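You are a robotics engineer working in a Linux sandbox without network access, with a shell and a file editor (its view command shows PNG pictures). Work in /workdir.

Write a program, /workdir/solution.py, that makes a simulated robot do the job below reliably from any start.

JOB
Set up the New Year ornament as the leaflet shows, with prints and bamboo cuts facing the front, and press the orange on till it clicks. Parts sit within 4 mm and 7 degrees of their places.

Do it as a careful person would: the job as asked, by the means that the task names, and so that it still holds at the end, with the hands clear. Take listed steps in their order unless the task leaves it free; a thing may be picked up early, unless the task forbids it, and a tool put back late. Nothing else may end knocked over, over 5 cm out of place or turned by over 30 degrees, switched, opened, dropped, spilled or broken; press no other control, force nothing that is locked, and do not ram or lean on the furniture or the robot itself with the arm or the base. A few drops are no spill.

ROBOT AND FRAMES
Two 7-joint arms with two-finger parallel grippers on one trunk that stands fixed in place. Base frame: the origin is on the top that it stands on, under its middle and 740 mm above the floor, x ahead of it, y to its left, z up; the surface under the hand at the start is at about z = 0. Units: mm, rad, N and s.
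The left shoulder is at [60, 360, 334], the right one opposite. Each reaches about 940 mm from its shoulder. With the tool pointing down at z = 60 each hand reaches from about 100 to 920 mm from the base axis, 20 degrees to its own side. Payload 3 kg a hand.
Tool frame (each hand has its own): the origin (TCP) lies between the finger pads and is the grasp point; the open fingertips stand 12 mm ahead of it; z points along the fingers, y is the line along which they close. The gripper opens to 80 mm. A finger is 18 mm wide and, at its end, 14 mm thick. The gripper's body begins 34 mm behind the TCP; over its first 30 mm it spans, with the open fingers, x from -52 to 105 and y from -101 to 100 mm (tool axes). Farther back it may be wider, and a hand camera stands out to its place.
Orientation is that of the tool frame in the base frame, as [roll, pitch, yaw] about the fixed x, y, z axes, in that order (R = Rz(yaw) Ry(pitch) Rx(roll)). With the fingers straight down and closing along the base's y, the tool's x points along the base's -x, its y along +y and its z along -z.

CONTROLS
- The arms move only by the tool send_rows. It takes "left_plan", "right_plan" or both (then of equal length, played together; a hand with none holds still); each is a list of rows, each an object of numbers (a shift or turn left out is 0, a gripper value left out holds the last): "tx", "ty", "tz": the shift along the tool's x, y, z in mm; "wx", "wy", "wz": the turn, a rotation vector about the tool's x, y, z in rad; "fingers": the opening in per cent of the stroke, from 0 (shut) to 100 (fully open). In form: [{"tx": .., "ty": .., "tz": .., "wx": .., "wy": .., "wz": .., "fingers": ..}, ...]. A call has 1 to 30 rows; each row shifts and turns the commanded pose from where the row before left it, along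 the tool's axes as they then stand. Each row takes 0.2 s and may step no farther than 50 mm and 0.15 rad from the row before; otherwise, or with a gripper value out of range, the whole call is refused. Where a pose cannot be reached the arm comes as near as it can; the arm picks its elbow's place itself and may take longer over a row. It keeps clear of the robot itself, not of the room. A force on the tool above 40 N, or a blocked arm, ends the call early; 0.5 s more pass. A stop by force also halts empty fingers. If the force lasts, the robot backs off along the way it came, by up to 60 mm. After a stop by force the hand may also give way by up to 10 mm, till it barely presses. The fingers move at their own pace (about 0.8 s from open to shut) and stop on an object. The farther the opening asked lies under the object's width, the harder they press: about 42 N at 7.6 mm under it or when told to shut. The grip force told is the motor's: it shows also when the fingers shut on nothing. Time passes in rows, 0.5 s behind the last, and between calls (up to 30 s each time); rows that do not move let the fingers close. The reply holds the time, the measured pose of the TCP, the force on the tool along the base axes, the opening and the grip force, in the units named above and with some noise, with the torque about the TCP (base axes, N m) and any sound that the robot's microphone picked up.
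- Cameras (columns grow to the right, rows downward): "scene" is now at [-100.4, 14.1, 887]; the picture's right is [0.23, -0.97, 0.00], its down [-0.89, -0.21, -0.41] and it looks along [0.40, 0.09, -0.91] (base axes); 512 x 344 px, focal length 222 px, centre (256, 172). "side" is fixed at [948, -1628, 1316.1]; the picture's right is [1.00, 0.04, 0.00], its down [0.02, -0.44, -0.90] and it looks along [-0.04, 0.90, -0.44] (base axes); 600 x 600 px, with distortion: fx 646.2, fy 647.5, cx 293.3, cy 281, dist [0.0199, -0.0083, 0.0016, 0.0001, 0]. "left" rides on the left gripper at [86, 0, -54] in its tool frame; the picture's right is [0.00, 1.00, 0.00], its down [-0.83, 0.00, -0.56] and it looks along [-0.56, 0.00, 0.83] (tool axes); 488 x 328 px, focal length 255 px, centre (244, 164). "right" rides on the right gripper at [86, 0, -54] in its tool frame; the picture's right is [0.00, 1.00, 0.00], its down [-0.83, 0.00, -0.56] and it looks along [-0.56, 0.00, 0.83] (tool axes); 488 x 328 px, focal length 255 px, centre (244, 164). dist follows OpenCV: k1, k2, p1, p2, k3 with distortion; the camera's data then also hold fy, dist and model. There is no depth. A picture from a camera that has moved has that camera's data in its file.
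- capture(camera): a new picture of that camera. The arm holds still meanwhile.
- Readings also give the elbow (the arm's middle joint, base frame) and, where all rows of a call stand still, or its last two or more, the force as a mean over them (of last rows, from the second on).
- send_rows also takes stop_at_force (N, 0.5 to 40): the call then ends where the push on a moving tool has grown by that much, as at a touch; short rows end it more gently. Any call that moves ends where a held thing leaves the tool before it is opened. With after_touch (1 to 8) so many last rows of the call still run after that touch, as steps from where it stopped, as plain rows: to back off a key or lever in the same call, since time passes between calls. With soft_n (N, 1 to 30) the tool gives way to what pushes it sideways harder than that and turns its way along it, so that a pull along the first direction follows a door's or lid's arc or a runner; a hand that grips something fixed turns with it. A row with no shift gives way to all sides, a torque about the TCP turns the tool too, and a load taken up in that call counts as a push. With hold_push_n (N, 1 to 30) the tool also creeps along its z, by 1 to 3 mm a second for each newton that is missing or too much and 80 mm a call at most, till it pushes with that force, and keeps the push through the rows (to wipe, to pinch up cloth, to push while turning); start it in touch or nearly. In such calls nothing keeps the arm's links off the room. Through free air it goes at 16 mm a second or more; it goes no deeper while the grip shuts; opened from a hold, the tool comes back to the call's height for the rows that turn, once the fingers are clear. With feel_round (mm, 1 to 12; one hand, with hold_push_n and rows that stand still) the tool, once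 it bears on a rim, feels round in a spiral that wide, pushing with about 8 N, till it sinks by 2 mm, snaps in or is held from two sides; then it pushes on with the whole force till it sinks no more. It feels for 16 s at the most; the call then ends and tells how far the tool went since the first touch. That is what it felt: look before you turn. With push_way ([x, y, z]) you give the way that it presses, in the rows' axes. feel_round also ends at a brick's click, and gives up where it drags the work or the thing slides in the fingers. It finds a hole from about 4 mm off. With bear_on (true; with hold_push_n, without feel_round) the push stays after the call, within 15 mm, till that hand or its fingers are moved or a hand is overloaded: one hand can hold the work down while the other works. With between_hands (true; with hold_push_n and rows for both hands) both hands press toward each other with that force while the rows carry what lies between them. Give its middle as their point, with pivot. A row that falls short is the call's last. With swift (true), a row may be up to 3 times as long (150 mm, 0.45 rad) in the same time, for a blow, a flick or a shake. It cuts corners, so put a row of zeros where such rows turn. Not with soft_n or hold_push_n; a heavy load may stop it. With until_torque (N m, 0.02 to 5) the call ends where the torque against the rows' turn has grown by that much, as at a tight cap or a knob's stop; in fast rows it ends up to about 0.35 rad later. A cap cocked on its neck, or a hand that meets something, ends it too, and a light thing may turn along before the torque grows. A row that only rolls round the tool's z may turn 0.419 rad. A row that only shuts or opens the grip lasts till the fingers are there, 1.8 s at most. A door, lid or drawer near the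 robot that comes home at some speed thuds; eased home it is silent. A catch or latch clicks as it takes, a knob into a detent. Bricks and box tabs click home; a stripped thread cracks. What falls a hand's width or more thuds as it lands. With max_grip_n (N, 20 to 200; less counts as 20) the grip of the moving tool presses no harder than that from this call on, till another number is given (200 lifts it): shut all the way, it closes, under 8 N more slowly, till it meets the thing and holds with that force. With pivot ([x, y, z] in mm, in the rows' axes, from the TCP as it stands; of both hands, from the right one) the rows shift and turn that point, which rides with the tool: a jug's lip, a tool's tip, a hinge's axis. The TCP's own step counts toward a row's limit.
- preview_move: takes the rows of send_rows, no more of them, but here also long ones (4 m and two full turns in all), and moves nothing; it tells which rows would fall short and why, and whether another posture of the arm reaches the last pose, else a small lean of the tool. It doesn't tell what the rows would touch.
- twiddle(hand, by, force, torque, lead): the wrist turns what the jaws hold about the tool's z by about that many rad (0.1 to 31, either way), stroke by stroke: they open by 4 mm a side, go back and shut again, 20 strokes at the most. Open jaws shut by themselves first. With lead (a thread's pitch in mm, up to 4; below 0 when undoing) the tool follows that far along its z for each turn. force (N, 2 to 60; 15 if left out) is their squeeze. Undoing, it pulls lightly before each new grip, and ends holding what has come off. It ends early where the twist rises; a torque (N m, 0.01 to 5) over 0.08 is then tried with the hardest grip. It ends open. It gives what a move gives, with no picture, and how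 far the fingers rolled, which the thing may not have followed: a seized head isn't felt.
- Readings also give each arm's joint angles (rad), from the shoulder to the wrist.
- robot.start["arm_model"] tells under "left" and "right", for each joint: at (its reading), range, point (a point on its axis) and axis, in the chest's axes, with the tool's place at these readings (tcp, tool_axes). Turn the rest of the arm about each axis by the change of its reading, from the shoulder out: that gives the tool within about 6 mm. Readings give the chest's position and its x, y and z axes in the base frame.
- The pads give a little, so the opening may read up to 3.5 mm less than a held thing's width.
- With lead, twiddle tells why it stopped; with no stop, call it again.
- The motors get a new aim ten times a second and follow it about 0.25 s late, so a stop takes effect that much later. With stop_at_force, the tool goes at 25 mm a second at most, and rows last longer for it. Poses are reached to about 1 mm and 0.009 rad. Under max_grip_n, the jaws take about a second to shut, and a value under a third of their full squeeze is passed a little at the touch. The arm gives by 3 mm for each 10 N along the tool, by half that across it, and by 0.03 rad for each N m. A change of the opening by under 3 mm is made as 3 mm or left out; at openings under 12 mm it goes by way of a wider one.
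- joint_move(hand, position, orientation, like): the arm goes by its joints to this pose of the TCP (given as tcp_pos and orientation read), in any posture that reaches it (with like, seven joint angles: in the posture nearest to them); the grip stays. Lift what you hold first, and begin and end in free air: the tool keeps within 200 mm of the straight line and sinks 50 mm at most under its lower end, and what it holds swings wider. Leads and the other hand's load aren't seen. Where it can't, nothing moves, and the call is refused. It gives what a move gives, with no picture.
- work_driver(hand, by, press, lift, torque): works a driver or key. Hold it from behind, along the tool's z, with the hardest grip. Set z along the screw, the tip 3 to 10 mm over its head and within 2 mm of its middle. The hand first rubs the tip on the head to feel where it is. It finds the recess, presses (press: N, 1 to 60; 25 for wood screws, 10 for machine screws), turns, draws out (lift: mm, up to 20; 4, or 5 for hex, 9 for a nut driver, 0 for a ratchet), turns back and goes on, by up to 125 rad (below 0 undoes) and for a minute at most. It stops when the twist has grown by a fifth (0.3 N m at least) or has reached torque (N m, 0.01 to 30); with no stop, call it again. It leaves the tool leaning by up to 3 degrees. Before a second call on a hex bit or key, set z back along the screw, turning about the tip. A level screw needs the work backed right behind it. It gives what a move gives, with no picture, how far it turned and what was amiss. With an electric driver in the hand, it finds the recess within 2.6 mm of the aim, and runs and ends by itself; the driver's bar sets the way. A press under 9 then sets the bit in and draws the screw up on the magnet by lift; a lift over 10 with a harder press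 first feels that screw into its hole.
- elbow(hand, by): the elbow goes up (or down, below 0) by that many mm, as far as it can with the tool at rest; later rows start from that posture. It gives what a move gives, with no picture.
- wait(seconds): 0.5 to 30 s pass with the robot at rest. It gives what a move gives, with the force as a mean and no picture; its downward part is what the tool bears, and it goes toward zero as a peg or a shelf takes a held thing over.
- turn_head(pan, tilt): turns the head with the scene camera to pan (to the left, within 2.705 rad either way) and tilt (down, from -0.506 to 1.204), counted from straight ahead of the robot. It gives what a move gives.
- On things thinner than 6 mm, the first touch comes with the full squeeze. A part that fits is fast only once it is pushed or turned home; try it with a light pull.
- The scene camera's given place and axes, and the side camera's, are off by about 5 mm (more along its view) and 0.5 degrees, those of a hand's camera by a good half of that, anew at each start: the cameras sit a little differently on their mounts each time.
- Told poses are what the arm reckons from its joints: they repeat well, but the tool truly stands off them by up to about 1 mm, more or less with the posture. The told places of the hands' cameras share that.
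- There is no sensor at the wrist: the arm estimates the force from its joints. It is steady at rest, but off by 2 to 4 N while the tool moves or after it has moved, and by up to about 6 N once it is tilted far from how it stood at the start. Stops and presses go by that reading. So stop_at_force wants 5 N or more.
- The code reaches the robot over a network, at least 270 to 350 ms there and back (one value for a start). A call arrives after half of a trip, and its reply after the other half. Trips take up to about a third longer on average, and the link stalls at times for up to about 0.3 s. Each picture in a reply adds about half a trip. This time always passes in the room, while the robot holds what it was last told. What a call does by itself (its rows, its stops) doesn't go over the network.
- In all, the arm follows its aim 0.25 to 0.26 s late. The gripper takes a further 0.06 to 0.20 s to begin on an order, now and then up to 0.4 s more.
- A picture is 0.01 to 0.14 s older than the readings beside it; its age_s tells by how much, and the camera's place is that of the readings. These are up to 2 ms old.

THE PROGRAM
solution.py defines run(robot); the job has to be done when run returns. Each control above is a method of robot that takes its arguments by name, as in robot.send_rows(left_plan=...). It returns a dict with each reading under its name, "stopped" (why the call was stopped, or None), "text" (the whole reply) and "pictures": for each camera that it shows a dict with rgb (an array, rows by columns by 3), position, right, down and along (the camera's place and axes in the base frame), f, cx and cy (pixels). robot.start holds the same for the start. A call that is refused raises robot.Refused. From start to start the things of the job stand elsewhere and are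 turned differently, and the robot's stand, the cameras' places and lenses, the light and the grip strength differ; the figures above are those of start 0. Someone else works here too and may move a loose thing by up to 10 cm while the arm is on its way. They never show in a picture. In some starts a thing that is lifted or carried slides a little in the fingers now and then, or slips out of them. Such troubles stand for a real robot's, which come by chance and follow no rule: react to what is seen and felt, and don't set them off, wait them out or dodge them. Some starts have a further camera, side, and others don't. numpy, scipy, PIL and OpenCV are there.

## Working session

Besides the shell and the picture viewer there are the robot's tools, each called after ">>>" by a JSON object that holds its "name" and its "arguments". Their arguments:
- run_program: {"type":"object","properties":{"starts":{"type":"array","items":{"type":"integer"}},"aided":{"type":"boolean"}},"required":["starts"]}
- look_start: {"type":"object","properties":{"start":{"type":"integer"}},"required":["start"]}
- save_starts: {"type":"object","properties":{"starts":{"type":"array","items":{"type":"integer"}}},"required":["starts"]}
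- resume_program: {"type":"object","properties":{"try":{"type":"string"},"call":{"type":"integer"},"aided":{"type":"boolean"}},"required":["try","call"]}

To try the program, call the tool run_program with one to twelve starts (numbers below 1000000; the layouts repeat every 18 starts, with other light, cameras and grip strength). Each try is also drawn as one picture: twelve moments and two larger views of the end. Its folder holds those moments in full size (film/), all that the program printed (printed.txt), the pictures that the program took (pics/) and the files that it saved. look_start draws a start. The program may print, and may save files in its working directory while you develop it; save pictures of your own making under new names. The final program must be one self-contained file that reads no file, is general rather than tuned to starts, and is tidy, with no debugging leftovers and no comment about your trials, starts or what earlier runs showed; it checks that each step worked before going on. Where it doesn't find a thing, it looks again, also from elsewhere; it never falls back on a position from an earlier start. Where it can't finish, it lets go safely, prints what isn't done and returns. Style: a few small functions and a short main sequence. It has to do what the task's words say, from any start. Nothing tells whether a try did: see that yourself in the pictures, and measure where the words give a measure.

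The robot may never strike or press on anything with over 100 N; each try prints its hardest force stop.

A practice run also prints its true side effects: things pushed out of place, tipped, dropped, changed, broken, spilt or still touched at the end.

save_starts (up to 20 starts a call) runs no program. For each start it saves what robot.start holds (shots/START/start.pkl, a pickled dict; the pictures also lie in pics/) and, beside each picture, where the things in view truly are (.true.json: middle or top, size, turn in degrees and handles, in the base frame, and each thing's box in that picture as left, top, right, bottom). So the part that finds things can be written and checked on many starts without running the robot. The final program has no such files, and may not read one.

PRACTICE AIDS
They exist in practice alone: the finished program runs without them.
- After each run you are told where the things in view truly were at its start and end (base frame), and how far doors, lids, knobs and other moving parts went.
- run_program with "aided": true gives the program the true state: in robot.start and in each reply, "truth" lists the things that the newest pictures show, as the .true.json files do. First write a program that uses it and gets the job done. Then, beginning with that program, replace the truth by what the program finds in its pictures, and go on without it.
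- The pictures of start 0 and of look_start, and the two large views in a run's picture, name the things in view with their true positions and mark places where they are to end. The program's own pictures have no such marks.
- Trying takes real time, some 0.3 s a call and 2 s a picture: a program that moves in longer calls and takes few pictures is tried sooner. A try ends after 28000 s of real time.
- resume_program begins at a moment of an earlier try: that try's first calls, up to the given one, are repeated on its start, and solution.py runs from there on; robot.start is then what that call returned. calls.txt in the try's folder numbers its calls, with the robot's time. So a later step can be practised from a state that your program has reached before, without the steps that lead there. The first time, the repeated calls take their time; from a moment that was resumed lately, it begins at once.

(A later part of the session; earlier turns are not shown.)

View /workdir/start0/pics/000_scene.png

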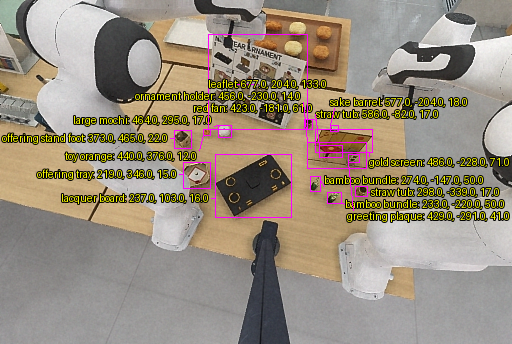

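```bash
cd /workdir && cat runs/020_start4/log.txt | cut -c1-220; cat runs/020_start4/printed.txt | cut -c1-400 | head -60
```

```text
  1 c101 t297 survey board [352.8   9.   -0.1] -87 err [-0.2 -0.1 -1.1] yaw 0 tilt 0/0
  1 c101 t297 survey holder [ 549.7 -322.     0. ] -78 err [-0.3  0.   0. ] yaw 0 tilt 0/0
  1 c101 t297 survey screen [ 579.  -315.5    8. ] -78 err [-0.2  0.4 -0.5] yaw 0 tilt 0/0
  1 c101 t297 survey fan [ 509.7 -279.6    8. ] -78 err [-0.3  0.4  0. ] yaw 0 tilt 0/0
  1 c101 t297 survey plaque [ 533.3 -387.     8. ] -78 err [ 0.3 -0.   0. ] yaw 0 tilt 0/0
  1 c101 t297 survey leaflet [671.7 173.1   0. ] -87 err [-0.3 -0.9 -1.4] yaw 0 tilt 0/0
  1 c101 t297 survey tray [195.1 221.6   0. ] 91 err [ 0.1  0.6 -0.5] yaw 0 tilt 0/0
  1 c101 t297 survey foot [506.5  78.7   0.1] 10 err [-0.5  0.7  0.1] yaw 0 tilt 0/0
  1 c101 t297 survey large mochi [372.3 398.4  -0. ] -5 err [-0.7  0.4 -0. ] yaw -0 tilt 0/0
  1 c101 t297 survey small mochi [192.2  65.5  -0.1] -21 err [ 0.2 -0.5 -0.6] yaw 0 tilt 0/0
  1 c101 t297 survey orange [444.8 334.7  -0. ] -10 err [-0.2 -0.3  0.3] yaw -0 tilt 0/0
  1 c101 t297 survey bamboo [ 330.1 -240.1    0. ] -42 err [ 0.1  1.9 -0.1] yaw 1 tilt 0/0
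  1 c101 t297 survey bamboo [ 446.4 -254.1    0. ] -94 err [ 0.4 -0.1 -0.1] yaw 0 tilt 0/0
  1 c101 t297 survey barrel [ 393.1 -361.1    0. ] -62 err [ 1.  -0.1  0. ] yaw 2 tilt 0/0
  1 c101 t297 survey tub [163.5 -22.3   0.1] 3 err [-0.5 -0.3  0.1] yaw 0 tilt 0/0
  1 c101 t297 survey tub [ 232.6 -364.3    0. ] 7 err [-0.4 -0.3  0. ] yaw -0 tilt 0/0
  2 c113 t314 foot take merit 0.61 r0.70/301 miss  err [-0.4  0.4  0.2] yaw 0 tilt 0/0 
  3 c116 t318 foot take merit 0.65 r0.67/422 miss  err [-0.7  0.4  0.2] yaw 0 tilt 0/0 
  4 c119 t322 foot between merit 0.24 r0.37/348 miss  err [-0.7  0.4  0.2] yaw 0 tilt 0/0 
  5 c120 t324 foot gripped right 54.0 of 54.0 pitch 0 cost 6  miss   
  6 c130 t348 foot watch merit 0.88 r0.63/315 l0.84/130 miss [ 0.2 26.9  0.   0.5] err [-0.3  0.4 -0.2] yaw 0 tilt 0/0 slip [-0.1  0.   0.1  0.  -0.2 -0. ]
  7 c134 t355 foot watch merit 0.89 r0.66/343 l0.75/124 miss [ 0.1 10.8  0.1  0.5] err [-0.2  0.2 -0.3] yaw 0 tilt 0/0 slip [-0.1  0.   0.1 -0.  -0.2 -0. ]
  8 c136 t360 foot inserted None [-2.7 -1.4  3.3]  miss   
  9 c139 t364 foot watch merit 0.86 r0.74/342 l0.81/122 miss [0.4 0.4 0.  0.5] err [-0.4 -0.1  0.3] yaw 0 tilt 0/0 slip [-0.1  0.   0.  -0.  -0.1 -0. ]
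 10 c145 t370 foot watch merit 1.20 r0.96/442 l0.99/210 miss [0.4 0.4 0.2 0.2] err [-0.4 -0.3  0.3] yaw 0 tilt 0/0 
 11 c153 t380 screen take merit 0.93 r0.99/508 miss  err [ 0.2 -0.2 -0.6] yaw 0 tilt 0/0 
 12 c156 t383 screen take merit 0.94 r0.96/545 miss  err [ 0.2 -0.2 -0.8] yaw 1 tilt 0/0 
 13 c159 t387 screen between merit 0.73 r0.79/178 miss  err [ 0.1 -0.3 -1.2] yaw 1 tilt 0/0 
 14 c160 t389 screen gripped right 4.0 of 4.0 pitch 0 cost 4  miss   
 15 c173 t430 screen watch merit 1.37 r1.00/42 l1.00/572 miss [ 1.3 38.9  0.5  0.3] err [ 0.4 -0.   0.2] yaw -0 tilt 1/0 slip [-0.9 -0.1 -0.7  0.6 -0.   0. ]
 16 c177 t438 screen watch merit 1.39 r0.85/39 l0.98/522 miss [ 0.2 21.9  0.1  0.2] err [0.7 0.3 0.3] yaw 0 tilt 0/1 slip [-0.8 -0.1 -0.8  0.6 -0.   0. ]
 17 c179 t448 screen inserted None [ 0.5 -1.8  0.6]  miss   
 18 c182 t453 screen watch merit 1.40 r0.89/37 l0.97/372 miss [0.6 0.6 0.2 0.2] err [ 0.9 -0.2 -0. ] yaw 0 tilt 0/0 slip [-0.9 -0.1 -1.   0.7  0.   0. ]
 19 c188 t463 screen watch merit 1.16 r0.52/255 l0.80/447 miss [2.2 1.4 0.1 0.1] err [-1.3 -0.2  0.8] yaw 0 tilt 0/3 
 20 c198 t484 tray take merit 1.09 r0.84/701 miss  err [ 0.2  0.5 -0.5] yaw 0 tilt 0/0 
 21 c201 t488 tray take merit 1.18 r0.88/636 miss  err [ 0.1  0.2 -0.5] yaw 0 tilt 0/0 
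 22 c204 t492 tray between merit 1.03 r0.83/469 miss  err [ 0.3  0.4 -0.3] yaw 0 tilt 0/0 
 23 c205 t493 tray gripped right 2.2 of 3.0 pitch 0 cost 12  miss   
 24 c217 t530 tray watch merit 1.33 r0.85/488 l0.84/164 miss [ 0.3 27.6  0.4  0. ] err [-0.1  0.5 -0. ] yaw 0 tilt 0/0 slip [ 0.1  0.   0.  -0.2  0.1  0. ]
 25 c221 t536 tray watch merit 1.24 r0.85/485 l0.72/76 miss [ 0.2 11.7  0.4  0. ] err [-0.1  0.9  0.1] yaw 0 tilt 0/0 slip [ 0.1  0.   0.  -0.2  0.1  0. ]
 26 c223 t541 tray inserted None [-0.7 -0.7 -0.3]  miss   
 27 c226 t546 tray watch merit 1.19 r0.84/488 l0.67/51 miss [0.7 0.9 0.2 0. ] err [-0.1  0.2 -0.8] yaw 0 tilt 0/0 slip [ 0.1  0.1 -0.1 -0.1  0.1  0. ]
 28 c232 t553 tray watch merit 1.38 r0.90/838 l0.88/272 miss [0.5 1.2 0.2 0.1] err [-0.   0.8 -0.5] yaw 0 tilt 0/0 
 29 c242 t573 large mochi take merit 1.11 r0.78/51 miss  err [-0.9  0.4 -0.3] yaw -0 tilt 0/0 
 30 c245 t577 large mochi take merit 1.04 r0.60/139 miss  err [-0.7  0.4 -0.6] yaw -0 tilt 0/0 
 31 c248 t581 large mochi between merit 0.88 r0.41/192 miss  err [-0.5  0.1 -0.8] yaw -0 tilt 0/0 
 32 c249 t583 large mochi gripped right 56.7 of 58.0 pitch 20 cost 8  miss   
 33 c260 t608 large mochi watch merit 0.90 r0.62/194 l0.68/38 miss [ 0.2 30.2  0.6  0. ] err [-0.3  0.3 -0.6] yaw 0 tilt 1/0 slip [-0.2  0.1 -0.1  0.3  0.2  0.1]
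 34 c264 t615 large mochi watch merit 0.76 r0.58/210 l0.67/43 miss [ 0.4 14.   0.2  0. ] err [ 0.3 -0.1 -1.8] yaw -0 tilt 0/0 slip [-0.3  0.2 -0.1  0.4  0.3  0.2]
 35 c266 t621 large mochi inserted None [-0.9 -2.2  0.5]  miss   
 36 c269 t624 large mochi watch merit 0.61 r0.64/217 l0.50/34 miss [0.3 0.3 0.3 0. ] err [-0.7  0.3 -1.5] yaw 0 tilt 0/0 slip [-0.6  0.2 -0.   0.4  0.2  0.2]
 37 c275 t631 large mochi watch merit 0.99 r0.78/185 l0.81/69 miss [ 0.3 -1.   0.5  0. ] err [ 0.3  0.2 -1.8] yaw 0 tilt 1/0 
 38 c289 t653 fan take merit 1.38 l0.94/209 miss  err [0.  0.6 0. ] yaw 1 tilt 0/0 
 39 c292 t656 fan take merit 1.35 l0.90/252 miss  err [ 0.   0.4 -0.1] yaw 0 tilt 0/0 
 40 c295 t660 fan between merit 1.40 l0.97/191 miss  err [ 0.2  0.2 -0.2] yaw 1 tilt 0/0 
 41 c296 t661 fan gripped left 3.1 of 3.0 pitch 0 cost 3  miss   
 42 c312 t709 fan watch merit 1.28 l0.91/137 r0.98/137 miss [ 0.8 38.   0.1  0.1] err [ 0.5  0.1 -0.1] yaw 0 tilt 0/0 slip [ 0.7  0.  -1.   0.  -0.1  0. ]
 43 c316 t717 fan watch merit 1.23 l0.86/116 r0.96/128 miss [ 0.2 21.8  0.3  0. ] err [ 0.2 -0.3 -0.3] yaw 0 tilt 0/0 slip [ 0.6  0.1 -0.9 -0.1 -0.3  0. ]
 44 c318 t729 fan inserted None [-0.6 -0.5 -0.1]  miss   
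 45 c321 t733 fan watch merit 1.14 l0.83/121 r0.97/113 miss [0.6 1.  0.6 0.2] err [-0.1 -0.3 -0.1] yaw 0 tilt 1/0 slip [ 0.6 -0.  -1.1  0.3 -0.4  0. ]
 46 c327 t742 fan watch merit 1.36 l0.80/223 r0.98/208 miss [0.6 0.4 0.7 0. ] err [-0.1  0.  -0.7] yaw 0 tilt 1/0 
 47 c344 t771 small mochi take merit 1.02 r0.61/84 miss  err [ 0.  -0.1 -0.6] yaw -0 tilt 0/0 
 48 c347 t775 small mochi take merit 1.05 r0.60/150 miss  err [ 0.1 -0.1 -0.9] yaw -0 tilt 0/0 
 49 c350 t778 small mochi between merit 0.96 r0.50/218 miss  err [-0.4 -0.5 -1.2] yaw -0 tilt 0/0 
 50 c351 t781 small mochi gripped right 43.9 of 46.0 pitch 0 cost 8  miss   
 51 c364 t813 small mochi watch merit 0.27 r0.23/30 l0.39/33 miss [ 1.8 29.6  0.9  0. ] err [-1.   0.1  0.3] yaw 0 tilt 1/0 slip [-1.  -0.2 -2.   0.  -0.6  0. ]
 52 c368 t820 small mochi watch merit 0.15 r0.00/0 l0.34/35 miss [ 0.3 12.7  0.2  0. ] err [-1.6  0.6  1.4] yaw 0 tilt 0/1 slip [-1.3 -0.2 -3.1  0.1 -0.6  0. ]
 53 c370 t828 small mochi inserted None [-1.1 -2.2  6.5]  miss   
 54 c373 t835 small mochi watch merit 0.17 r0.00/0 l0.35/37 miss [1.7 1.8 0.6 0. ] err [0.7 0.8 1.5] yaw -0 tilt 1/0 slip [ 0.9 -0.2 -2.8  0.  -1.2  0. ]
 55 c379 t844 small mochi watch merit 1.06 r0.88/77 l0.76/63 miss [ 1.2 -0.1  0.4  0. ] err [ 0.3  0.5 -0.4] yaw -0 tilt 0/0 
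 56 c388 t860 orange take merit 1.14 r0.75/81 miss  err [1.2 0.6 0.3] yaw 0 tilt 0/0 
 57 c391 t864 orange take merit 1.01 r0.58/116 miss  err [-0.6  0.7  0.2] yaw -0 tilt 0/0 
 58 c394 t867 orange between merit 1.10 r0.66/157 miss  err [-1.1  0.8 -0.6] yaw -0 tilt 0/0 
 59 c395 t869 orange gripped right 29.3 of 30.0 pitch 0 cost 9  miss   
 60 c408 t903 orange watch merit 1.12 r0.96/46 l0.90/20 miss [ 1.4 26.6  1.8  0. ] err [-0.4  0.6 -0.9] yaw 0 tilt 2/0 slip [ 0.3 -0.   0.4 -0.1  1.9 -0. ]
 61 c412 t909 orange watch merit 0.60 r0.00/2 l0.38/32 miss [ 0.8 11.6  0.3  0. ] err [ 0.2  0.4 -0.9] yaw -0 tilt 0/2 slip [ 1.1 -0.1 -0.2 -0.   1.6 -0. ]
 62 c414 t915 orange inserted None [-1.3 -1.9  2.2]  miss   
 63 c417 t923 orange watch merit 0.67 r0.00/0 l0.46/26 miss [0.3 0.6 0.4 0. ] err [ 0.7  0.3 -0.9] yaw 0 tilt 0/2 slip [ 1.2 -0.2 -0.6  0.   1.5 -0. ]
    sound: None , -418.1, 525.1] | right joints allow a turn about the tool's z of: [4.014, -2.269] | chest position: [-0.1, -0.0, 334.0] | chest axes: [[1.0, 0.0, 0.0003], [0.0, 1.0, 0.0], [-0.0003, 0.0, 1.0]] | heard: 
 64 c421 t941 orange watch merit 0.47 r0.00/0 l0.36/25 miss [ 1.1 -1.4  0.3  0. ] err [ 0.9 -0.  -0.8] yaw 0 tilt 0/0 slip [ 1.2 -0.2 -1.3  0.   1.6 -0. ]
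 65 c428 t955 orange watch merit 1.17 r0.82/66 l0.67/27 miss [ 0.6 -1.3  0.2  0. ] err [ 0.6  0.6 -0.8] yaw 0 tilt 0/0 
 66 c439 t979 tub take merit 1.18 r0.70/470 miss  err [-1.1 -1.3 -0.1] yaw 0 tilt 0/0 
 67 c442 t983 tub take merit 1.17 r0.73/614 miss  err [ 0.  -0.5  0.2] yaw 0 tilt 0/0 
 68 c445 t987 tub between merit 0.86 r0.63/393 miss  err [-0.6 -1.2  0.3] yaw 0 tilt 0/0 
 69 c446 t988 tub gripped right 32.6 of 34.0 pitch -30 cost 7  miss   
 70 c456 t1025 tub watch merit 0.81 r0.50/447 l0.74/38 miss [ 2.1 28.   0.8  0. ] err [-0.3 -1.5 -0.1] yaw 0 tilt 1/0 slip [-0.2 -0.1  0.2 -0.2 -0.4  0.2]
 71 c460 t1031 tub watch merit 0.87 r0.54/530 l0.93/28 miss [ 0.4 12.2  2.4  0. ] err [-0.6 -1.2  0. ] yaw 0 tilt 2/0 slip [ 0.3 -0.  -0.6 -0.3 -2.5  0.2]
 72 c464 t1037 tub watch merit 0.87 r0.50/532 l0.92/37 miss [ 0.1 12.8  0.3  0. ] err [-1.  -0.8  0.7] yaw -0 tilt 0/3 slip [ 0.4  0.  -0.8 -0.2 -2.9  0.1]
 73 c466 t1043 tub inserted None [-2.9 -0.3  4. ]  miss   
 74 c469 t1049 tub watch merit 1.05 r0.71/245 l0.20/5 miss [4.4 0.2 5.3 0. ] err [ 1.9 -4.8 -1. ] yaw -0 tilt 5/3 slip [-5.2 -0.3  3.2  0.4  2.6 -0.2]
 75 c473 t1058 tub watch merit 1.06 r0.64/289 l0.44/18 miss [ 3.  28.5  0.5  0. ] err [ 0.8 -3.2  0.3] yaw -0 tilt 1/4 slip [-2.7  0.   1.6  0.2  2.1 -0.1]
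 76 c477 t1065 tub watch merit 0.97 r0.61/309 l0.44/9 miss [ 0.4 11.8  0.6  0. ] err [ 2.4 -1.8 -0.3] yaw 0 tilt 1/4 slip [-3.  -0.   1.8  0.2  2.1 -0.1]
    stopped: send_rows stopped in row 6 (right hand): the force on the tool changed by as much as was asked; the commanded pose now lies on the row's line, as far along as the tool got
 77 c479 t1071 tub inserted stopped in row 6 (right hand): the force on the tool changed by as much as was asked; the commanded pose now lies on the row's line, as far along as the tool got [-2.9 -0.7  0.6]  miss   
 78 c482 t1077 tub watch merit 0.95 r0.61/319 l0.43/7 miss [0.7 7.5 0.5 0. ] err [ 2.5 -1.6  0.4] yaw -0 tilt 0/4 slip [-3.2 -0.   2.   0.2  2.2 -0.1]
 79 c486 t1086 tub watch merit 1.09 r0.63/300 l0.79/24 miss [ 2.9 29.2  2.7  0. ] err [ 0.3 -0.6  1.1] yaw 0 tilt 3/4 slip [-1.2  0.1 -0.3  0.1 -0.  -0. ]
 80 c490 t1093 tub watch merit 1.06 r0.67/314 l0.91/23 miss [ 0.6 12.1  0.8  0. ] err [ 0.3 -1.5  1. ] yaw -0 tilt 1/2 slip [-1.4  0.1  0.1  0.1  0.8 -0. ]
 81 c492 t1099 tub inserted None [-1.8 -0.9  1.7]  miss   
 82 c495 t1105 tub watch merit 0.92 r0.66/243 l0.33/3 miss [2.4 0.4 1.8 0. ] err [ 2.2 -2.6  0.3] yaw -0 tilt 2/2 slip [-3.5  0.1  2.1  0.1  1.9 -0. ]
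 83 c501 t1114 tub watch merit 1.25 r0.92/204 l0.85/168 miss [1.3 0.7 0.3 0. ] err [-0.7 -0.3  0.6] yaw 0 tilt 0/0 
 84 c515 t1138 tub take merit 1.21 l0.74/434 miss  err [-0.7 -0.5 -0.3] yaw 0 tilt 0/0 
 85 c518 t1142 tub take merit 1.09 l0.60/525 miss  err [-2.4 -1.9 -0.5] yaw 0 tilt 0/0 
 86 c521 t1146 tub between merit 0.83 l0.45/580 miss  err [-3.3 -2.1 -0.4] yaw -0 tilt 0/0 
 87 c522 t1147 tub gripped left 33.5 of 34.0 pitch -20 cost 6  miss   
 88 c532 t1174 tub watch merit 0.98 l0.59/559 r0.80/108 miss [ 4.1 29.2  3.1  0. ] err [0.6 0.9 0.1] yaw 0 tilt 3/0 slip [ 1.7  0.1 -1.7  0.1  3.1 -0. ]
 89 c536 t1181 tub watch merit 0.96 l0.57/588 r0.84/92 miss [ 0.5 11.9  0.3  0. ] err [0.3 0.5 0.7] yaw 0 tilt 0/3 slip [ 1.8  0.2 -1.9  0.2  3.  -0. ]
 90 c538 t1186 tub inserted None [-2.1  1.2  0.4]  miss   
 91 c541 t1193 tub watch merit 0.79 l0.58/528 r0.83/60 miss [0.1 1.3 0.3 0. ] err [1.  1.9 0.1] yaw 0 tilt 0/3 slip [ 1.3  0.1 -1.5  0.2  2.9 -0.1]
 92 c547 t1201 tub watch merit 1.31 l0.83/350 r0.90/154 miss [0.7 0.5 0.7 0. ] err [-0.2  1.3  0.4] yaw -0 tilt 1/0 
 93 c554 t1214 bamboo take merit 1.19 l0.84/261 miss  err [0.2 0.3 0. ] yaw -0 tilt 0/0 
 94 c557 t1216 bamboo take merit 1.15 l0.77/303 miss  err [0.3 0.6 0.1] yaw -0 tilt 0/0 
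 95 c560 t1220 bamboo between merit 0.99 l0.69/481 miss  err [0.1 0.2 0.9] yaw -0 tilt 0/0 
 96 c561 t1222 bamboo gripped left 19.1 of 19.4 pitch 50 cost 10  miss   
 97 c574 t1248 bamboo watch merit 1.17 l0.93/324 r0.98/98 miss [ 1.1 50.4  0.2  0.2] err [-0.2  0.1  1.1] yaw -0 tilt 0/0 slip [ 0.4 -0.1 -0.4  0.1 -0.2  0.1]
 98 c578 t1253 bamboo watch merit 1.21 l0.95/323 r0.99/86 miss [ 0.3 34.1  0.2  0.4] err [-0.8 -0.1  0.8] yaw -0 tilt 0/0 slip [ 0.3 -0.  -0.3  0.  -0.3  0.1]
    stopped: send_rows stopped in row 26 (left hand): the force on the tool changed by as much as was asked; the commanded pose now lies on the row's line, as far along as the tool got
 99 c580 t1261 bamboo inserted stopped in row 26 (left hand): the force on the tool changed by as much as was asked; the commanded pose now lies on the row's line, as far along as the tool got [ 2.   0.6 -0.5]  miss   
100 c583 t1267 bamboo watch merit 1.20 l0.93/361 r0.93/84 miss [0.4 2.5 0.4 0.3] err [-0.4 -0.   1.3] yaw 1 tilt 0/0 slip [ 0.4 -0.1 -0.5  0.1 -0.5  0.2]
101 c587 t1275 bamboo watch merit 1.18 l0.94/317 r0.93/95 miss [ 0.4 49.9  0.6  0.5] err [-0.4  0.6  0.6] yaw 1 tilt 1/0 slip [ 0.3 -0.2 -0.5  0.2 -0.5  0.3]
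102 c591 t1280 bamboo watch merit 1.19 l0.94/326 r0.95/85 miss [ 0.6 33.9  0.6  0.1] err [-0.7  0.   0.7] yaw 0 tilt 1/0 slip [ 0.3 -0.1 -0.5  0.2 -0.6  0.3]
    stopped: send_rows stopped in row 25 (left hand): the force on the tool changed by as much as was asked; the commanded pose now lies on the row's line, as far along as the tool got
103 c593 t1288 bamboo inserted stopped in row 25 (left hand): the force on the tool changed by as much as was asked; the commanded pose now lies on the row's line, as far along as the tool got [0.7 0.7 0.2]  miss   
104 c596 t1294 bamboo watch merit 1.19 l0.93/355 r0.88/80 miss [0.5 2.5 0.2 0.4] err [-0.5  0.5  1.3] yaw -0 tilt 0/0 slip [ 0.4 -0.1 -0.5  0.2 -0.5  0.3]
105 c600 t1302 bamboo watch merit 1.18 l0.95/304 r0.95/97 miss [ 0.3 49.9  0.1  0.4] err [-0.6 -0.2  0.7] yaw 1 tilt 0/0 slip [ 0.3 -0.1 -0.5  0.3 -0.6  0.4]
106 c604 t1307 bamboo watch merit 1.17 l0.94/310 r0.99/84 miss [ 0.5 33.8  0.2  0.8] err [-0.7  0.5  0.5] yaw 0 tilt 0/0 slip [ 0.3 -0.1 -0.4  0.1 -0.4  0.2]
    stopped: send_rows stopped in row 26 (left hand): the force on the tool changed by as much as was asked; the commanded pose now lies on the row's line, as far along as the tool got
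107 c606 t1316 bamboo inserted stopped in row 26 (left hand): the force on the tool changed by as much as was asked; the commanded pose now lies on the row's line, as far along as the tool got [ 0.5 -0.6  0.3]  miss   
108 c609 t1321 bamboo watch merit 1.11 l0.93/350 r0.90/82 miss [0.6 2.7 0.6 0.2] err [-0.5 -0.2  1.4] yaw 0 tilt 1/0 slip [ 0.4 -0.1 -0.5  0.1 -0.5  0.3]
Traceback (most recent call last):
  File "solution.py", line 1504, in run
    try: _run(robot)
         ~~~~^^^^^^^
  File "solution.py", line 1452, in run
    set_up(cell, seat)
    ~~~~~~^^^^^^^^^^^^
  File "solution.py", line 1433, in set_up
    return move(cell, pick, seat)
  File "solution.py", line 1408, in move
    put(cell, pick.arm, seat)
    ~~~^^^^^^^^^^^^^^^^^^^^^^
  File "solution.py", line 1369, in put
    raise Trouble(f'the {thing.name} does not go into its place')
<run_path>.Trouble: the bamboo does not go into its place

Trying another view: joint_move was refused: it found no way there; nothing moved
clock: 802.7
left_tcp_pos: [157.6, 8.8, 283.0]
left_orientation: [3.14, 0.45, 3.14]
left_wrist_force: [-0.1, 1.8, -0.4]
left_mean force: [-0.05, 1.84, -0.37]
left_torque: [0.13, 0.0, -0.09]
left_gripper_width: 14.0
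left_finger_force: 0.1
left_joint angles: [0.773, -0.688, 0.719, 2.784, -0.016, 0.824, 1.396]
left_elbow: [-87.0, 428.2, 617.9]
right_tcp_pos: [349.9, 9.6, 124.3]
right_orientation: [-3.14, 0.03, -0.115]
right_wrist_force: [-4.1, -7.5, 26.7]
right_mean force: [-3.81, -7.44, 24.96]
right_torque: [0.15, -0.38, -0.12]
right_gripper_width: 29.2
right_finger_force: 27.1
right_joint angles: [-0.531, 0.873, 1.374, 2.398, -1.129, 0.951, -1.382]
right_elbow: [319.1, -418.1, 525.1]
right joints allow a turn about the tool's z of: [4.014, -2.269]
chest position: [-0.1, -0.0, 334.0]
chest axes: [[1.0, 0.0, 0.0003], [0.0, 1.0, 0.0], [-0.0003, 0.0, 1.0]]
heard: snap ['stopped', 'text', 'clock', 'left_tcp_pos', 'left_orientation', 'left_wrist_force', 'left_mean force', 'left_torque', 'left_gripper_width', 'left_finger_force', 'left_joint angles', 'left_elbow', 'right_tcp_pos', 'right_orientation', 'right_wrist_force', 'right_mean force', 'right_torque', 'right_gripper_width', 'right_finger_force', 'right_joint angles', 'right_elbow', "right joints 
Trying another view: the left arm has no clear way
452, in run
    set_up(cell, seat)
    ~~~~~~^^^^^^^^^^^^
  File "solution.py", line 1433, in set_up
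    return move(cell, pick, seat)
  File "solution.py", line 1408, in move
    put(cell, pick.arm, seat)
    ~~~^^^^^^^^^^^^^^^^^^^^^^
  File "solution.py", line 1369, in put
    raise Trouble(f'the {thing.name} does not go into its place')
<run_path>.Trouble: the bamboo does not go into its place
```

View /workdir/runs/020_start4/film.png

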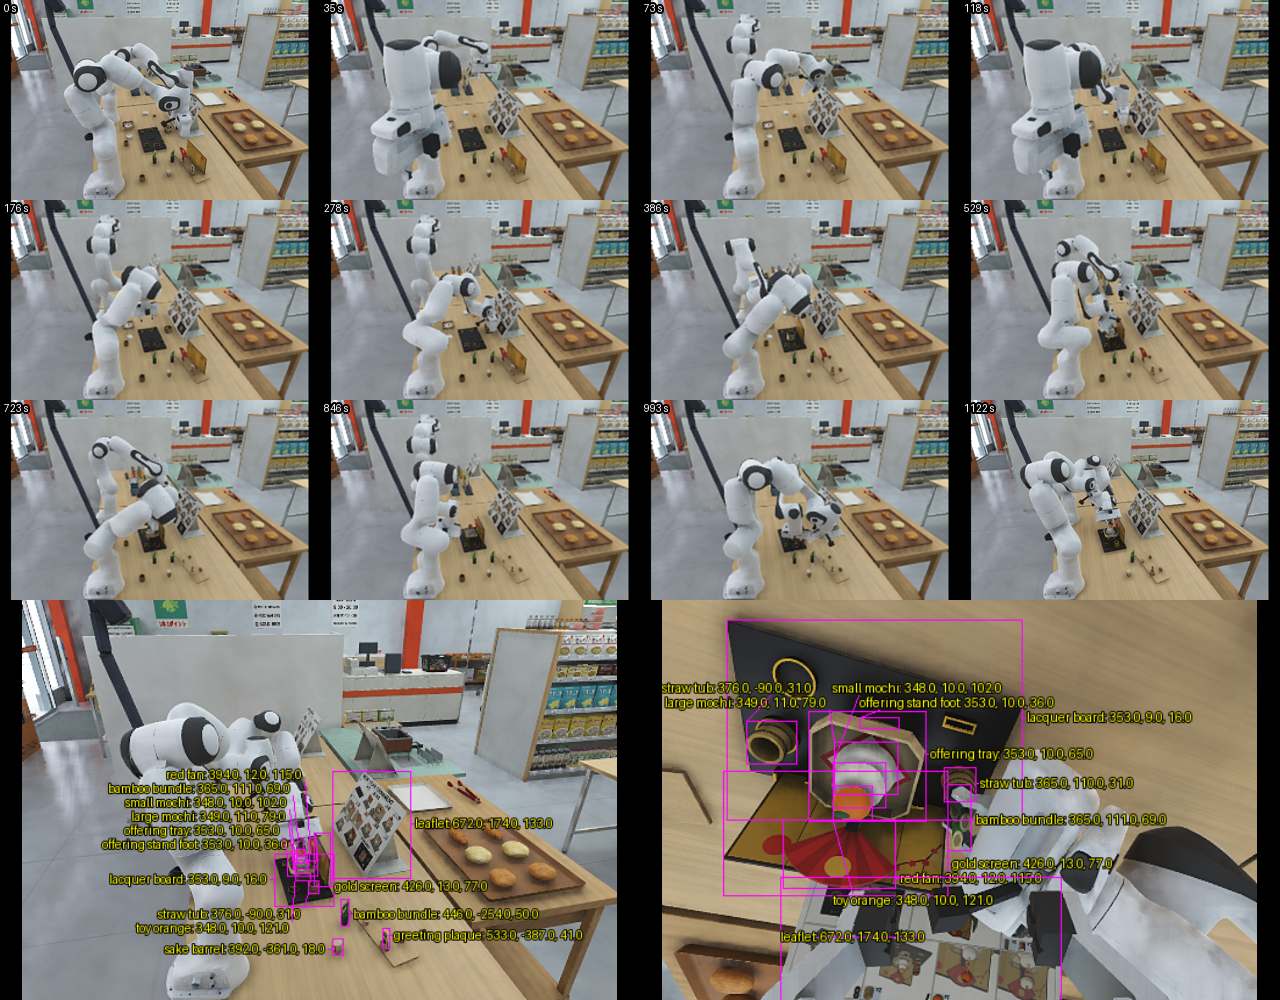

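```bash
cd /workdir && cat dev_slip.py | head -60; grep -l "left the tool" runs/019*/*.txt; for f in $(grep -l "left the tool" runs/019*/printed.txt); do echo $f; grep -B4 -A4 "left the tool" $f | cut -c1-250; done
```

```text
LAY={0: [('lacquer board', 237.0, 103.0, 0.0, 134.0), ('offering stand foot', 373.0, 465.0, 0.0, -117.0), ('offering tray', 219.0, 346.0, 0.0, 119.0), ('large mochi', 464.0, 295.0, 0.0, -24.0), ('straw tub', 586.0, -82.0, 0.0, -31.0), ('bamboo bundle', 274.0, -147.0, 0.0, -79.0), ('straw tub', 298.0, -339.0, 0.0, -119.0), ('bamboo bundle', 233.0, -220.0, 0.0, -162.0), ('sake barrel', 577.0, -204.0, 0.0, 145.0), ('gold screen', 486.0, -228.0, 8.0, -87.0), ('red fan', 423.0, -181.0, 8.0, -87.0), ('greeting plaque', 429.0, -291.0, 8.0, -87.0), ('toy orange', 440.0, 376.0, 0.0, -154.0), ('leaflet', 677.0, 204.0, 0.0, -102.0), ('ornament holder', 456.0, -230.0, 0.0, -87.0), ('small mochi', 248.0, 544.0, 0.0, -31.0)], 1: [('lacquer board', 345.0, 164.0, 0.0, -99.0), ('offering stand foot', 505.0, 140.0, 0.0, -22.0), ('offering tray', 225.0, 422.0, 0.0, 59.0), ('large mochi', 559.0, 248.0, 0.0, 92.0), ('small mochi', 474.0, 515.0, 0.0, 101.0), ('straw tub', 166.0, 18.0, 0.0, -146.0), ('bamboo bundle', 294.0, -84.0, 0.0, -80.0), ('straw tub', 187.0, -103.0, 0.0, -59.0), ('bamboo bundle', 368.0, -160.0, 0.0, -124.0), ('sake barrel', 251.0, -38.0, 0.0, 94.0), ('gold screen', 559.0, -174.0, 8.0, -75.0), ('red fan', 488.0, -142.0, 8.0, -75.0), ('greeting plaque', 517.0, -248.0, 8.0, -75.0), ('toy orange', 412.0, 354.0, 0.0, -52.0), ('leaflet', 718.0, 320.0, 0.0, -89.0), ('ornament holder', 530.0, -182.0, 0.0, -75.0)], 2: [('lacquer board', 421.0, -51.0, 0.0, -84.0), ('offering stand foot', 236.0, -64.0, 0.0, -5.0), ('offering tray', 116.0, 150.0, 0.0, -7.0),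 ('large mochi', 452.0, 185.0, 0.0, -74.0), ('small mochi', 381.0, 338.0, 0.0, -171.0), ('straw tub', 136.0, -43.0, 0.0, -42.0), ('bamboo bundle', 252.0, -367.0, 0.0, -58.0), ('straw tub', 346.0, -317.0, 0.0, -119.0), ('bamboo bundle', 350.0, -401.0, 0.0, -155.0), ('sake barrel', 215.0, -213.0, 0.0, 167.0), ('gold screen', 506.0, -455.0, 8.0, -76.0), ('red fan', 436.0, -421.0, 8.0, -76.0), ('greeting plaque', 462.0, -528.0, 8.0, -76.0), ('leaflet', 675.0, -51.0, 0.0, -103.0), ('ornament holder', 477.0, -462.0, 0.0, -76.0), ('toy orange', 297.0, 148.0, 0.0, 141.0)], 3: [('lacquer board', 419.0, 36.0, 0.0, 2.0), ('offering stand foot', 341.0, 309.0, 0.0, 145.0), ('offering tray', 328.0, 468.0, 0.0, -136.0), ('large mochi', 307.0, 188.0, 0.0, 45.0), ('small mochi', 110.0, 137.0, 0.0, 126.0), ('straw tub', 237.0, -293.0, 0.0, 50.0), ('bamboo bundle', 310.0, -104.0, 0.0, -63.0), ('straw tub', 187.0, 113.0, 0.0, -147.0), ('bamboo bundle', 282.0, -237.0, 0.0, -143.0), ('sake barrel', 352.0, -226.0, 0.0, 109.0), ('gold screen', 533.0, -197.0, 8.0, -73.0), ('red fan', 461.0, -167.0, 8.0, -73.0), ('greeting plaque', 493.0, -272.0, 8.0, -73.0), ('leaflet', 701.0, 180.0, 0.0, -97.0), ('ornament holder', 504.0, -206.0, 0.0, -73.0), ('toy orange', 438.0, 492.0, 0.0, -165.0)], 4: [('lacquer board', 353.0, 9.0, 0.0, -87.0), ('offering stand foot', 507.0, 78.0, 0.0, -170.0), ('offering tray', 195.0, 221.0, 0.0, 91.0), ('large mochi', 373.0, 398.0, 0.0, 150.0), ('small mochi', 192.0, 66.0, 0.0, -141.0), ('straw tub', 164.0, -22.0, 0.0, -158.0), ('bamboo bundle', 330.0, -242.0, 0.0, -43.0), ('straw tub', 233.0, -364.0, 0.0, 155.0), ('bamboo bundle', 446.0, -254.0, 0.0, -94.0), ('sake barrel', 392.0, -361.0, 0.0, -64.0), ('gold screen', 579.0, -316.0, 8.0, -78.0), ('red fan', 510.0, -280.0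, 8.0, -78.0), ('greeting plaque', 533.0, -387.0, 8.0, -78.0), ('leaflet', 672.0, 174.0, 0.0, -87.0), ('ornament holder', 550.0, -322.0, 0.0, -78.0), ('toy orange', 445.0, 335.0, 0.0, -91.0)], 5: [('lacquer board', 324.0, -8.0, 0.0, -176.0), ('offering stand foot', 169.0, 168.0, 0.0, 64.0), ('offering tray', 470.0, 459.0, 0.0, -174.0), ('large mochi', 260.0, 241.0, 0.0, -11.0), ('small mochi', 329.0, 474.0, 0.0, 23.0), ('straw tub', 255.0, -370.0, 0.0, 30.0), ('bamboo bundle', 299.0, -151.0, 0.0, -63.0), ('straw tub', 258.0, -210.0, 0.0, 136.0), ('bamboo bundle', 312.0, -245.0, 0.0, -164.0), ('sake barrel', 75.0, -72.0, 0.0, -105.0), ('gold screen', 479.0, -311.0, 8.0, -101.0), ('red fan', 429.0, -251.0, 8.0, -101.0), ('greeting plaque', 409.0, -359.0, 8.0, -101.0), ('toy orange', 360.0, 172.0, 0.0, -106.0), ('leaflet', 627.0, 110.0, 0.0, -93.0), ('ornament holder', 450.0, -306.0, 0.0, -101.0)], 6: [('lacquer board', 377.0, 174.0, 0.0, -86.0), ('offering stand foot', 506.0, 522.0, 0.0, -122.0), ('offering tray', 331.0, 576.0, 0.0, 15.0), ('large mochi', 532.0, 59.0, 0.0, -12.0), ('small mochi', 441.0, 656.0, 0.0, -106.0), ('straw tub', 150.0, 169.0, 0.0, 74.0), ('bamboo bundle', 279.0, -7.0, 0.0, -77.0), ('straw tub', 214.0, 248.0, 0.0, 172.0), ('bamboo bundle', 274.0, -56.0, 0.0, -151.0), ('sake barrel', 540.0, -135.0, 0.0, 100.0), ('gold screen', 469.0, -139.0, 8.0, -92.0), ('red fan', 411.0, -86.0, 8.0, -92.0), ('greeting plaque', 406.0, -196.0, 8.0, -92.0), ('toy orange', 516.0, 340.0, 0.0, 47.0), ('leaflet', 711.0, 379.0, 0.0, -92.0), ('ornament holder', 439.0, -137.0, 0.0, -92.0)], 7: [('lacquer board', 166.0, 121.0, 0.0, -84.0), ('offering stand foot', 466.0, 154.0, 0.0, -58.0), ('offering tray', 214.0, 490.0, 0.0, 96.0), ('large mochi', 446.0, 266.0, 0.0, -87.0),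 ('small mochi', 335.0, 302.0, 0.0, 165.0), ('straw tub', 62.0, -176.0, 0.0, 149.0), ('bamboo bundle', 231.0, -65.0, 0.0, -49.0), ('straw tub', 151.0, -222.0, 0.0, 111.0), ('bamboo bundle', 251.0, -254.0, 0.0, -151.0), ('gold screen', 457.0, -226.0, 8.0, -73.0), ('red fan', 384.0, -196.0, 8.0, -73.0), ('greeting plaque', 417.0, -301.0, 8.0, -73.0), ('toy orange', 292.0, 385.0, 0.0, -166.0), ('ornament holder', 428.0, -235.0, 0.0, -73.0), ('leaflet', 653.0, 215.0, 0.0, -94.0), ('sake barrel', 316.0, -51.0, 0.0, -114.0)], 8: [('lacquer board', 306.0, 51.0, 0.0, -175.0), ('offering stand foot', 247.0, 282.0, 0.0, -77.0), ('offering tray', 233.0, 450.0, 0.0, 72.0), ('large mochi', 419.0, 381.0, 0.0, -88.0), ('small mochi', 406.0, 240.0, 0.0, 172.0), ('straw tub', 322.0, 195.0, 0.0, -66.0), ('bamboo bundle', 286.0, -131.0, 0.0, -37.0), ('straw tub', 192.0, -111.0, 0.0, -106.0), ('bamboo bundle', 337.0, -188.0, 0.0, -141.0), ('sake barrel', 323.0, -356.0, 0.0, 28.0), ('gold screen', 545.0, -225.0, 8.0, -113.0), ('red fan', 510.0, -155.0, 8.0, -113.0), ('toy orange', 445.0, 482.0, 0.0, -157.0), ('leaflet', 687.0, 192.0, 0.0, -96.0), ('ornament holder', 518.0, -213.0, 0.0, -113.0), ('greeting plaque', 467.0, -256.0, 8.0, -113.0)], 9: [('lacquer board', 372.0, 83.0, 0.0, -95.0), ('offering stand foot', 409.0, 307.0, 0.0, 36.0), ('offering tray', 294.0, 426.0, 0.0, -108.0), ('large mochi', 177.0, 218.0, 0.0, 171.0), ('small mochi', 520.0, 81.0, 0.0, -13.0), ('straw tub', 543.0, -4.0, 0.0, 116.0), ('bamboo bundle', 405.0, -104.0, 0.0, -94.0), ('straw tub', 157.0, 40.0, 0.0, 147.0), ('bamboo bundle', 398.0, -237.0, 0.0, -141.0), ('sake barrel', 353.0, -120.0, 0.0, -119.0), ('gold screen', 585.0, -219.0, 8.0, -79.0), ('red fan', 517.0, -181.0, 8.0, -79.0), ('greeting plaque', 538.0,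 -290.0, 8.0, -79.0), ('toy orange', 538.0, 243.0, 0.0, 75.0), ('leaflet', 688.0, 298.0, 0.0, -90.0), ('ornament holder', 556.0, -225.0, 0.0, -79.0)], 10: [('lacquer board', 358.0, 68.0, 0.0, -19.0), ('offering stand foot', 353.0, 278.0, 0.0, 171.0), ('offering tray', 191.0, 521.0, 0.0, 166.0), ('large mochi', 256.0, 257.0, 0.0, 129.0), ('small mochi', 515.0, 283.0, 0.0, 34.0), ('straw tub', 115.0, -174.0, 0.0, -88.0), ('bamboo bundle', 329.0, -115.0, 0.0, -100.0), ('straw tub', 201.0, -214.0, 0.0, 130.0), ('bamboo bundle', 307.0, -180.0, 0.0, -163.0), ('sake barrel', 575.0, -216.0, 0.0, 107.0), ('gold screen', 482.0, -252.0, 8.0, -86.0), ('red fan', 419.0, -206.0, 8.0, -86.0), ('greeting plaque', 426.0, -316.0, 8.0, -86.0), ('toy orange', 442.0, 400.0, 0.0, -79.0), ('leaflet', 683.0, 308.0, 0.0, -90.0), ('ornament holder', 452.0, -254.0, 0.0, -86.0)], 11: [('lacquer board', 240.0, 138.0, 0.0, -171.0), ('offering stand foot', 291.0, 340.0, 0.0, -172.0), ('offering tray', 187.0, 552.0, 0.0, 25.0), ('large mochi', 497.0, 379.0, 0.0, -125.0), ('small mochi', 433.0, 203.0, 0.0, -1.0), ('straw tub', 550.0, 90.0, 0.0, 2.0), ('bamboo bundle', 286.0, -45.0, 0.0, -66.0), ('straw tub', 133.0, -99.0, 0.0, 148.0), ('bamboo bundle', 296.0, -136.0, 0.0, -94.0), ('sake barrel', 194.0, -217.0, 0.0, -161.0), ('gold screen', 467.0, -165.0, 8.0, -90.0), ('red fan', 407.0, -115.0, 8.0, -90.0), ('greeting plaque', 408.0, -225.0, 8.0, -90.0), ('toy orange', 411.0, 439.0, 0.0, -159.0), ('leaflet', 683.0, 274.0, 0.0, -91.0), ('ornament holder', 437.0, -165.0, 0.0, -90.0)], 12: [('lacquer board', 254.0, -71.0, 0.0, -6.0), ('offering stand foot', 312.0, 96.0, 0.0, -30.0), ('offering tray', 472.0, 391.0, 0.0, -35.0), ('large mochi', 219.0, 293.0, 0.0, -119.0), ('small mochi', 214.0, 101.0, 0.0, -134.0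), ('straw tub', 548.0, -237.0, 0.0, 55.0), ('bamboo bundle', 379.0, -247.0, 0.0, -99.0), ('straw tub', 159.0, -235.0, 0.0, -160.0), ('bamboo bundle', 311.0, -265.0, 0.0, -137.0), ('sake barrel', 561.0, -299.0, 0.0, -38.0), ('gold screen', 490.0, -320.0, 8.0, -90.0), ('red fan', 430.0, -270.0, 8.0, -90.0), ('greeting plaque', 430.0, -380.0, 8.0, -90.0), ('toy orange', 399.0, 228.0, 0.0, 144.0), ('leaflet', 586.0, 78.0, 0.0, -102.0), ('ornament holder', 460.0, -320.0, 0.0, -90.0)], 13: [('lacquer board', 349.0, 154.0, 0.0, -88.0), ('offering stand foot', 480.0, 382.0, 0.0, -123.0), ('offering tray', 346.0, 543.0, 0.0, -61.0), ('large mochi', 528.0, 262.0, 0.0, -5.0), ('small mochi', 486.0, 90.0, 0.0, -59.0), ('straw tub', 182.0, 177.0, 0.0, -46.0), ('bamboo bundle', 254.0, -123.0, 0.0, -95.0), ('straw tub', 198.0, 88.0, 0.0, -59.0), ('bamboo bundle', 300.0, -118.0, 0.0, -160.0), ('sake barrel', 599.0, -148.0, 0.0, 61.0), ('gold screen', 472.0, -177.0, 8.0, -92.0), ('red fan', 415.0, -124.0, 8.0, -92.0), ('greeting plaque', 410.0, -234.0, 8.0, -92.0), ('leaflet', 697.0, 305.0, 0.0, -92.0), ('ornament holder', 442.0, -175.0, 0.0, -92.0), ('toy orange', 379.0, 437.0, 0.0, 154.0)], 14: [('lacquer board', 357.0, -121.0, 0.0, 8.0), ('offering stand foot', 200.0, 58.0, 0.0, 104.0), ('offering tray', 418.0, 266.0, 0.0, -113.0), ('large mochi', 511.0, 97.0, 0.0, -157.0), ('small mochi', 249.0, 212.0, 0.0, 32.0), ('straw tub', 203.0, -354.0, 0.0, 108.0), ('bamboo bundle', 300.0, -344.0, 0.0, -29.0), ('straw tub', 260.0, -544.0, 0.0, -3.0), ('bamboo bundle', 275.0, -409.0, 0.0, -140.0), ('sake barrel', 182.0, -544.0, 0.0, 143.0), ('gold screen', 488.0, -381.0, 8.0, -98.0), ('red fan', 436.0, -323.0, 8.0, -98.0), ('greeting plaque', 420.0, -432.0, 8.0, -98.0), ('toy orange', 307.0, 67.0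, 0.0, -58.0), ('leaflet', 702.0, 88.0, 0.0, -89.0), ('ornament holder', 458.0, -377.0, 0.0, -98.0)], 15: [('lacquer board', 320.0, 130.0, 0.0, -90.0), ('offering stand foot', 259.0, 329.0, 0.0, -177.0), ('offering tray', 307.0, 603.0, 0.0, 138.0), ('large mochi', 466.0, 192.0, 0.0, -35.0), ('small mochi', 463.0, 580.0, 0.0, -173.0), ('straw tub', 230.0, -271.0, 0.0, 6.0), ('bamboo bundle', 331.0, -82.0, 0.0, -88.0), ('straw tub', 186.0, 132.0, 0.0, -46.0), ('bamboo bundle', 397.0, -155.0, 0.0, -97.0), ('sake barrel', 185.0, -11.0, 0.0, -171.0), ('gold screen', 503.0, -168.0, 8.0, -91.0), ('red fan', 444.0, -117.0, 8.0, -91.0), ('greeting plaque', 442.0, -227.0, 8.0, -91.0), ('toy orange', 381.0, 342.0, 0.0, -165.0), ('leaflet', 634.0, 353.0, 0.0, -86.0), ('ornament holder', 473.0, -167.0, 0.0, -91.0)], 16: [('lacquer board', 414.0, 126.0, 0.0, 173.0), ('offering stand foot', 282.0, 330.0, 0.0, -95.0), ('offering tray', 207.0, 505.0, 0.0, 9.0), ('large mochi', 391.0, 474.0, 0.0, -127.0), ('small mochi', 155.0, 203.0, 0.0, 17.0), ('straw tub', 261.0, -156.0, 0.0, 159.0), ('bamboo bundle', 278.0, -7.0, 0.0, -66.0), ('straw tub', 228.0, 186.0, 0.0, -143.0), ('bamboo bundle', 300.0, -64.0, 0.0, -138.0), ('sake barrel', 196.0, -37.0, 0.0, -100.0), ('gold screen', 493.0, -176.0, 8.0, -102.0), ('red fan', 445.0, -114.0, 8.0, -102.0), ('greeting plaque', 422.0, -222.0, 8.0, -102.0), ('ornament holder', 464.0, -170.0, 0.0, -102.0), ('leaflet', 695.0, 370.0, 0.0, -83.0), ('toy orange', 305.0, 527.0, 0.0, -9.0)], 17: [('lacquer board', 353.0, 12.0, 0.0, -94.0), ('offering stand foot', 540.0, -51.0, 0.0, -125.0), ('offering tray', 501.0, 324.0, 0.0, 105.0), ('large mochi', 139.0, 168.0, 0.0, -64.0), ('small mochi', 521.0, 53.0, 0.0, -51.0), ('straw tub', 273.0, -323.0, 0.0, -2.0), ('bamboo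 bundle', 244.0, -257.0, 0.0, -41.0), ('straw tub', 231.0, -416.0, 0.0, 146.0), ('bamboo bundle', 414.0, -345.0, 0.0, -103.0), ('sake barrel', 151.0, 24.0, 0.0, 114.0), ('gold screen', 565.0, -241.0, 8.0, -80.0), ('red fan', 497.0, -202.0, 8.0, -80.0), ('greeting plaque', 516.0, -310.0, 8.0, -80.0), ('leaflet', 710.0, 145.0, 0.0, -93.0), ('ornament holder', 535.0, -246.0, 0.0, -80.0), ('toy orange', 371.0, 318.0, 0.0, -45.0)]}

import traceback
def LOG(*a): pass
KINDS={'lacquer board':BOARD,'offering stand foot':FOOT,'offering tray':TRAY,'large mochi':LARGE,'small mochi':SMALL,'straw tub':TUB,'bamboo bundle':BAMBOO,'sake barrel':BARREL,'gold screen':SCREEN,'red fan':FAN,'greeting plaque':PLAQUE,'toy orange':FRUIT,'leaflet':LEAFLET,'ornament holder':HOLDER}
log=open('log.txt','w')
def P(*a): print(*a,file=log,flush=True)
def truth(robot,arm,thing,cams=None):
    for cam in cams or (arm.side,'scene','side'):
        try: L=[t for t in robot.capture(camera=cam).get('truth') or [] if KINDS.get(t['name']) is thing.kind]
        except robot.Refused: continue
        c=apply(thing.world(),thing.shape.middle)
        L=[t for t in L if not any(o is not thing and o.kind is thing.kind and norm((o.world()[:3,3]-t['centre'])[:2])<6 for o in ALL)]
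        if L:
            t=min(L,key=lambda t:norm(c-t['centre'])); return t,np.array(t['centre'])-c
    return None,None
def run(robot):
    global ALL
    seen=[(t['name'],*t['centre'][:2]) for t in robot.start['truth']]
    n=max(LAY,key=lambda n:sum(t[:3] in seen for t in LAY[n]))
    cell=Cell(robot); ALL=cell.things=[Thing(KINDS[name],flat(x,y,z,yaw*DEG)) for name,x,y,z,yaw in LAY[n] if name in KINDS]
    for arm in cell.arms:
        cell.grip(arm, 80); cell.reach(arm, flat(z=max(0, 380 - arm.aim[2, 3])) @ arm.aim)
    for arm in cell.arms: cell.park(arm)
    cell.floor=FREE_AIR
    for seat in leaflet_steps(cell.things):
        thing=seat.thing; phase='plan'; arm=None
        try:
            pick=Pick(cell,thing,thing.world())
            if pick.cost==np.inf: continue
            arm=pick.arm; phase='go'; cell.make_way(arm); cell.travel(arm,pick.q); cell.grip(arm,pick.opening)
            t,d=truth(robot,arm,thing)
            if t and norm(d[:2])>4:
                P(thing.name,'MOVED',d.round(),t['yaw']-round(yaw_of(thing.world())/DEG),t['tilt']); thing.T=flat(*t['centre'][:2],t['foot_top_z'][0],t['yaw']*DEG)
                pick=Pick(cell,thing,thing.world())
                if pick.cost==np.inf: continue
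                arm=pick.arm; cell.make_way(arm); cell.travel(arm,pick.q); cell.grip(arm,pick.opening)
            home=thing.world(); phase='down'; cell.reach(arm,flat(z=30)@home@pick.hold); cell.reach(arm,home@pick.hold,stop_at_force=12)
            t,d=truth(robot,arm,thing,[arm.side])
            if t and norm(d[:2])>4: P(thing.name,'MOVED LATE',d.round())
            cell.grip(arm,0,max_grip_n=GRIP)
            if not -4.5<arm.width-pick.width<3 or arm.width<.4: raise Trouble('width %.1f'%arm.width)
            arm.slip.T,arm.load=np.eye(4),thing; thing.attach(arm.slip)
            phase='lift'; cell.reach(arm,flat(z=22)@arm.aim,step=6); phase='rise'; cell.rise(arm); q=arm.q
            phase='carry'; cell.travel(arm,PARKED+[.6,0,0,0,0,0,0]); phase='back'; cell.travel(arm,q)
            t,d=truth(robot,arm,thing,[arm.side])
            if t and (norm(d)>2.2 or t['tilt']>2): P(thing.name,'slid',d.round(),'tilt',t['tilt'])
            phase='lower'; cell.reach(arm,flat(z=25)@home@pick.hold); cell.slide(arm,flat(z=1)@home@pick.hold,step=4,stop_at_force=7)
            thing.attach(None,home)
        except Trouble as e:
            if arm is None: continue
            z=arm.tool[2,3]; cell.call('wait',seconds=2); t,d=truth(robot,arm,thing)
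            P(thing.name,'TROUBLE in',phase,str(e)[:110],'| z %.0f w %.1f'%(z,arm.width),t and (d.round(),t['centre'],'tilt',t['tilt']))
            thing.attach(None,flat(*t['centre'][:2]) if t else flat(-500))
        try:
            arm.load=None; cell.grip(arm,pick.opening); cell.rise(arm)
        except Trouble as e: P('after',e)
    P('end')
runs/019_start10/log.txt
runs/019_start24/log.txt
```

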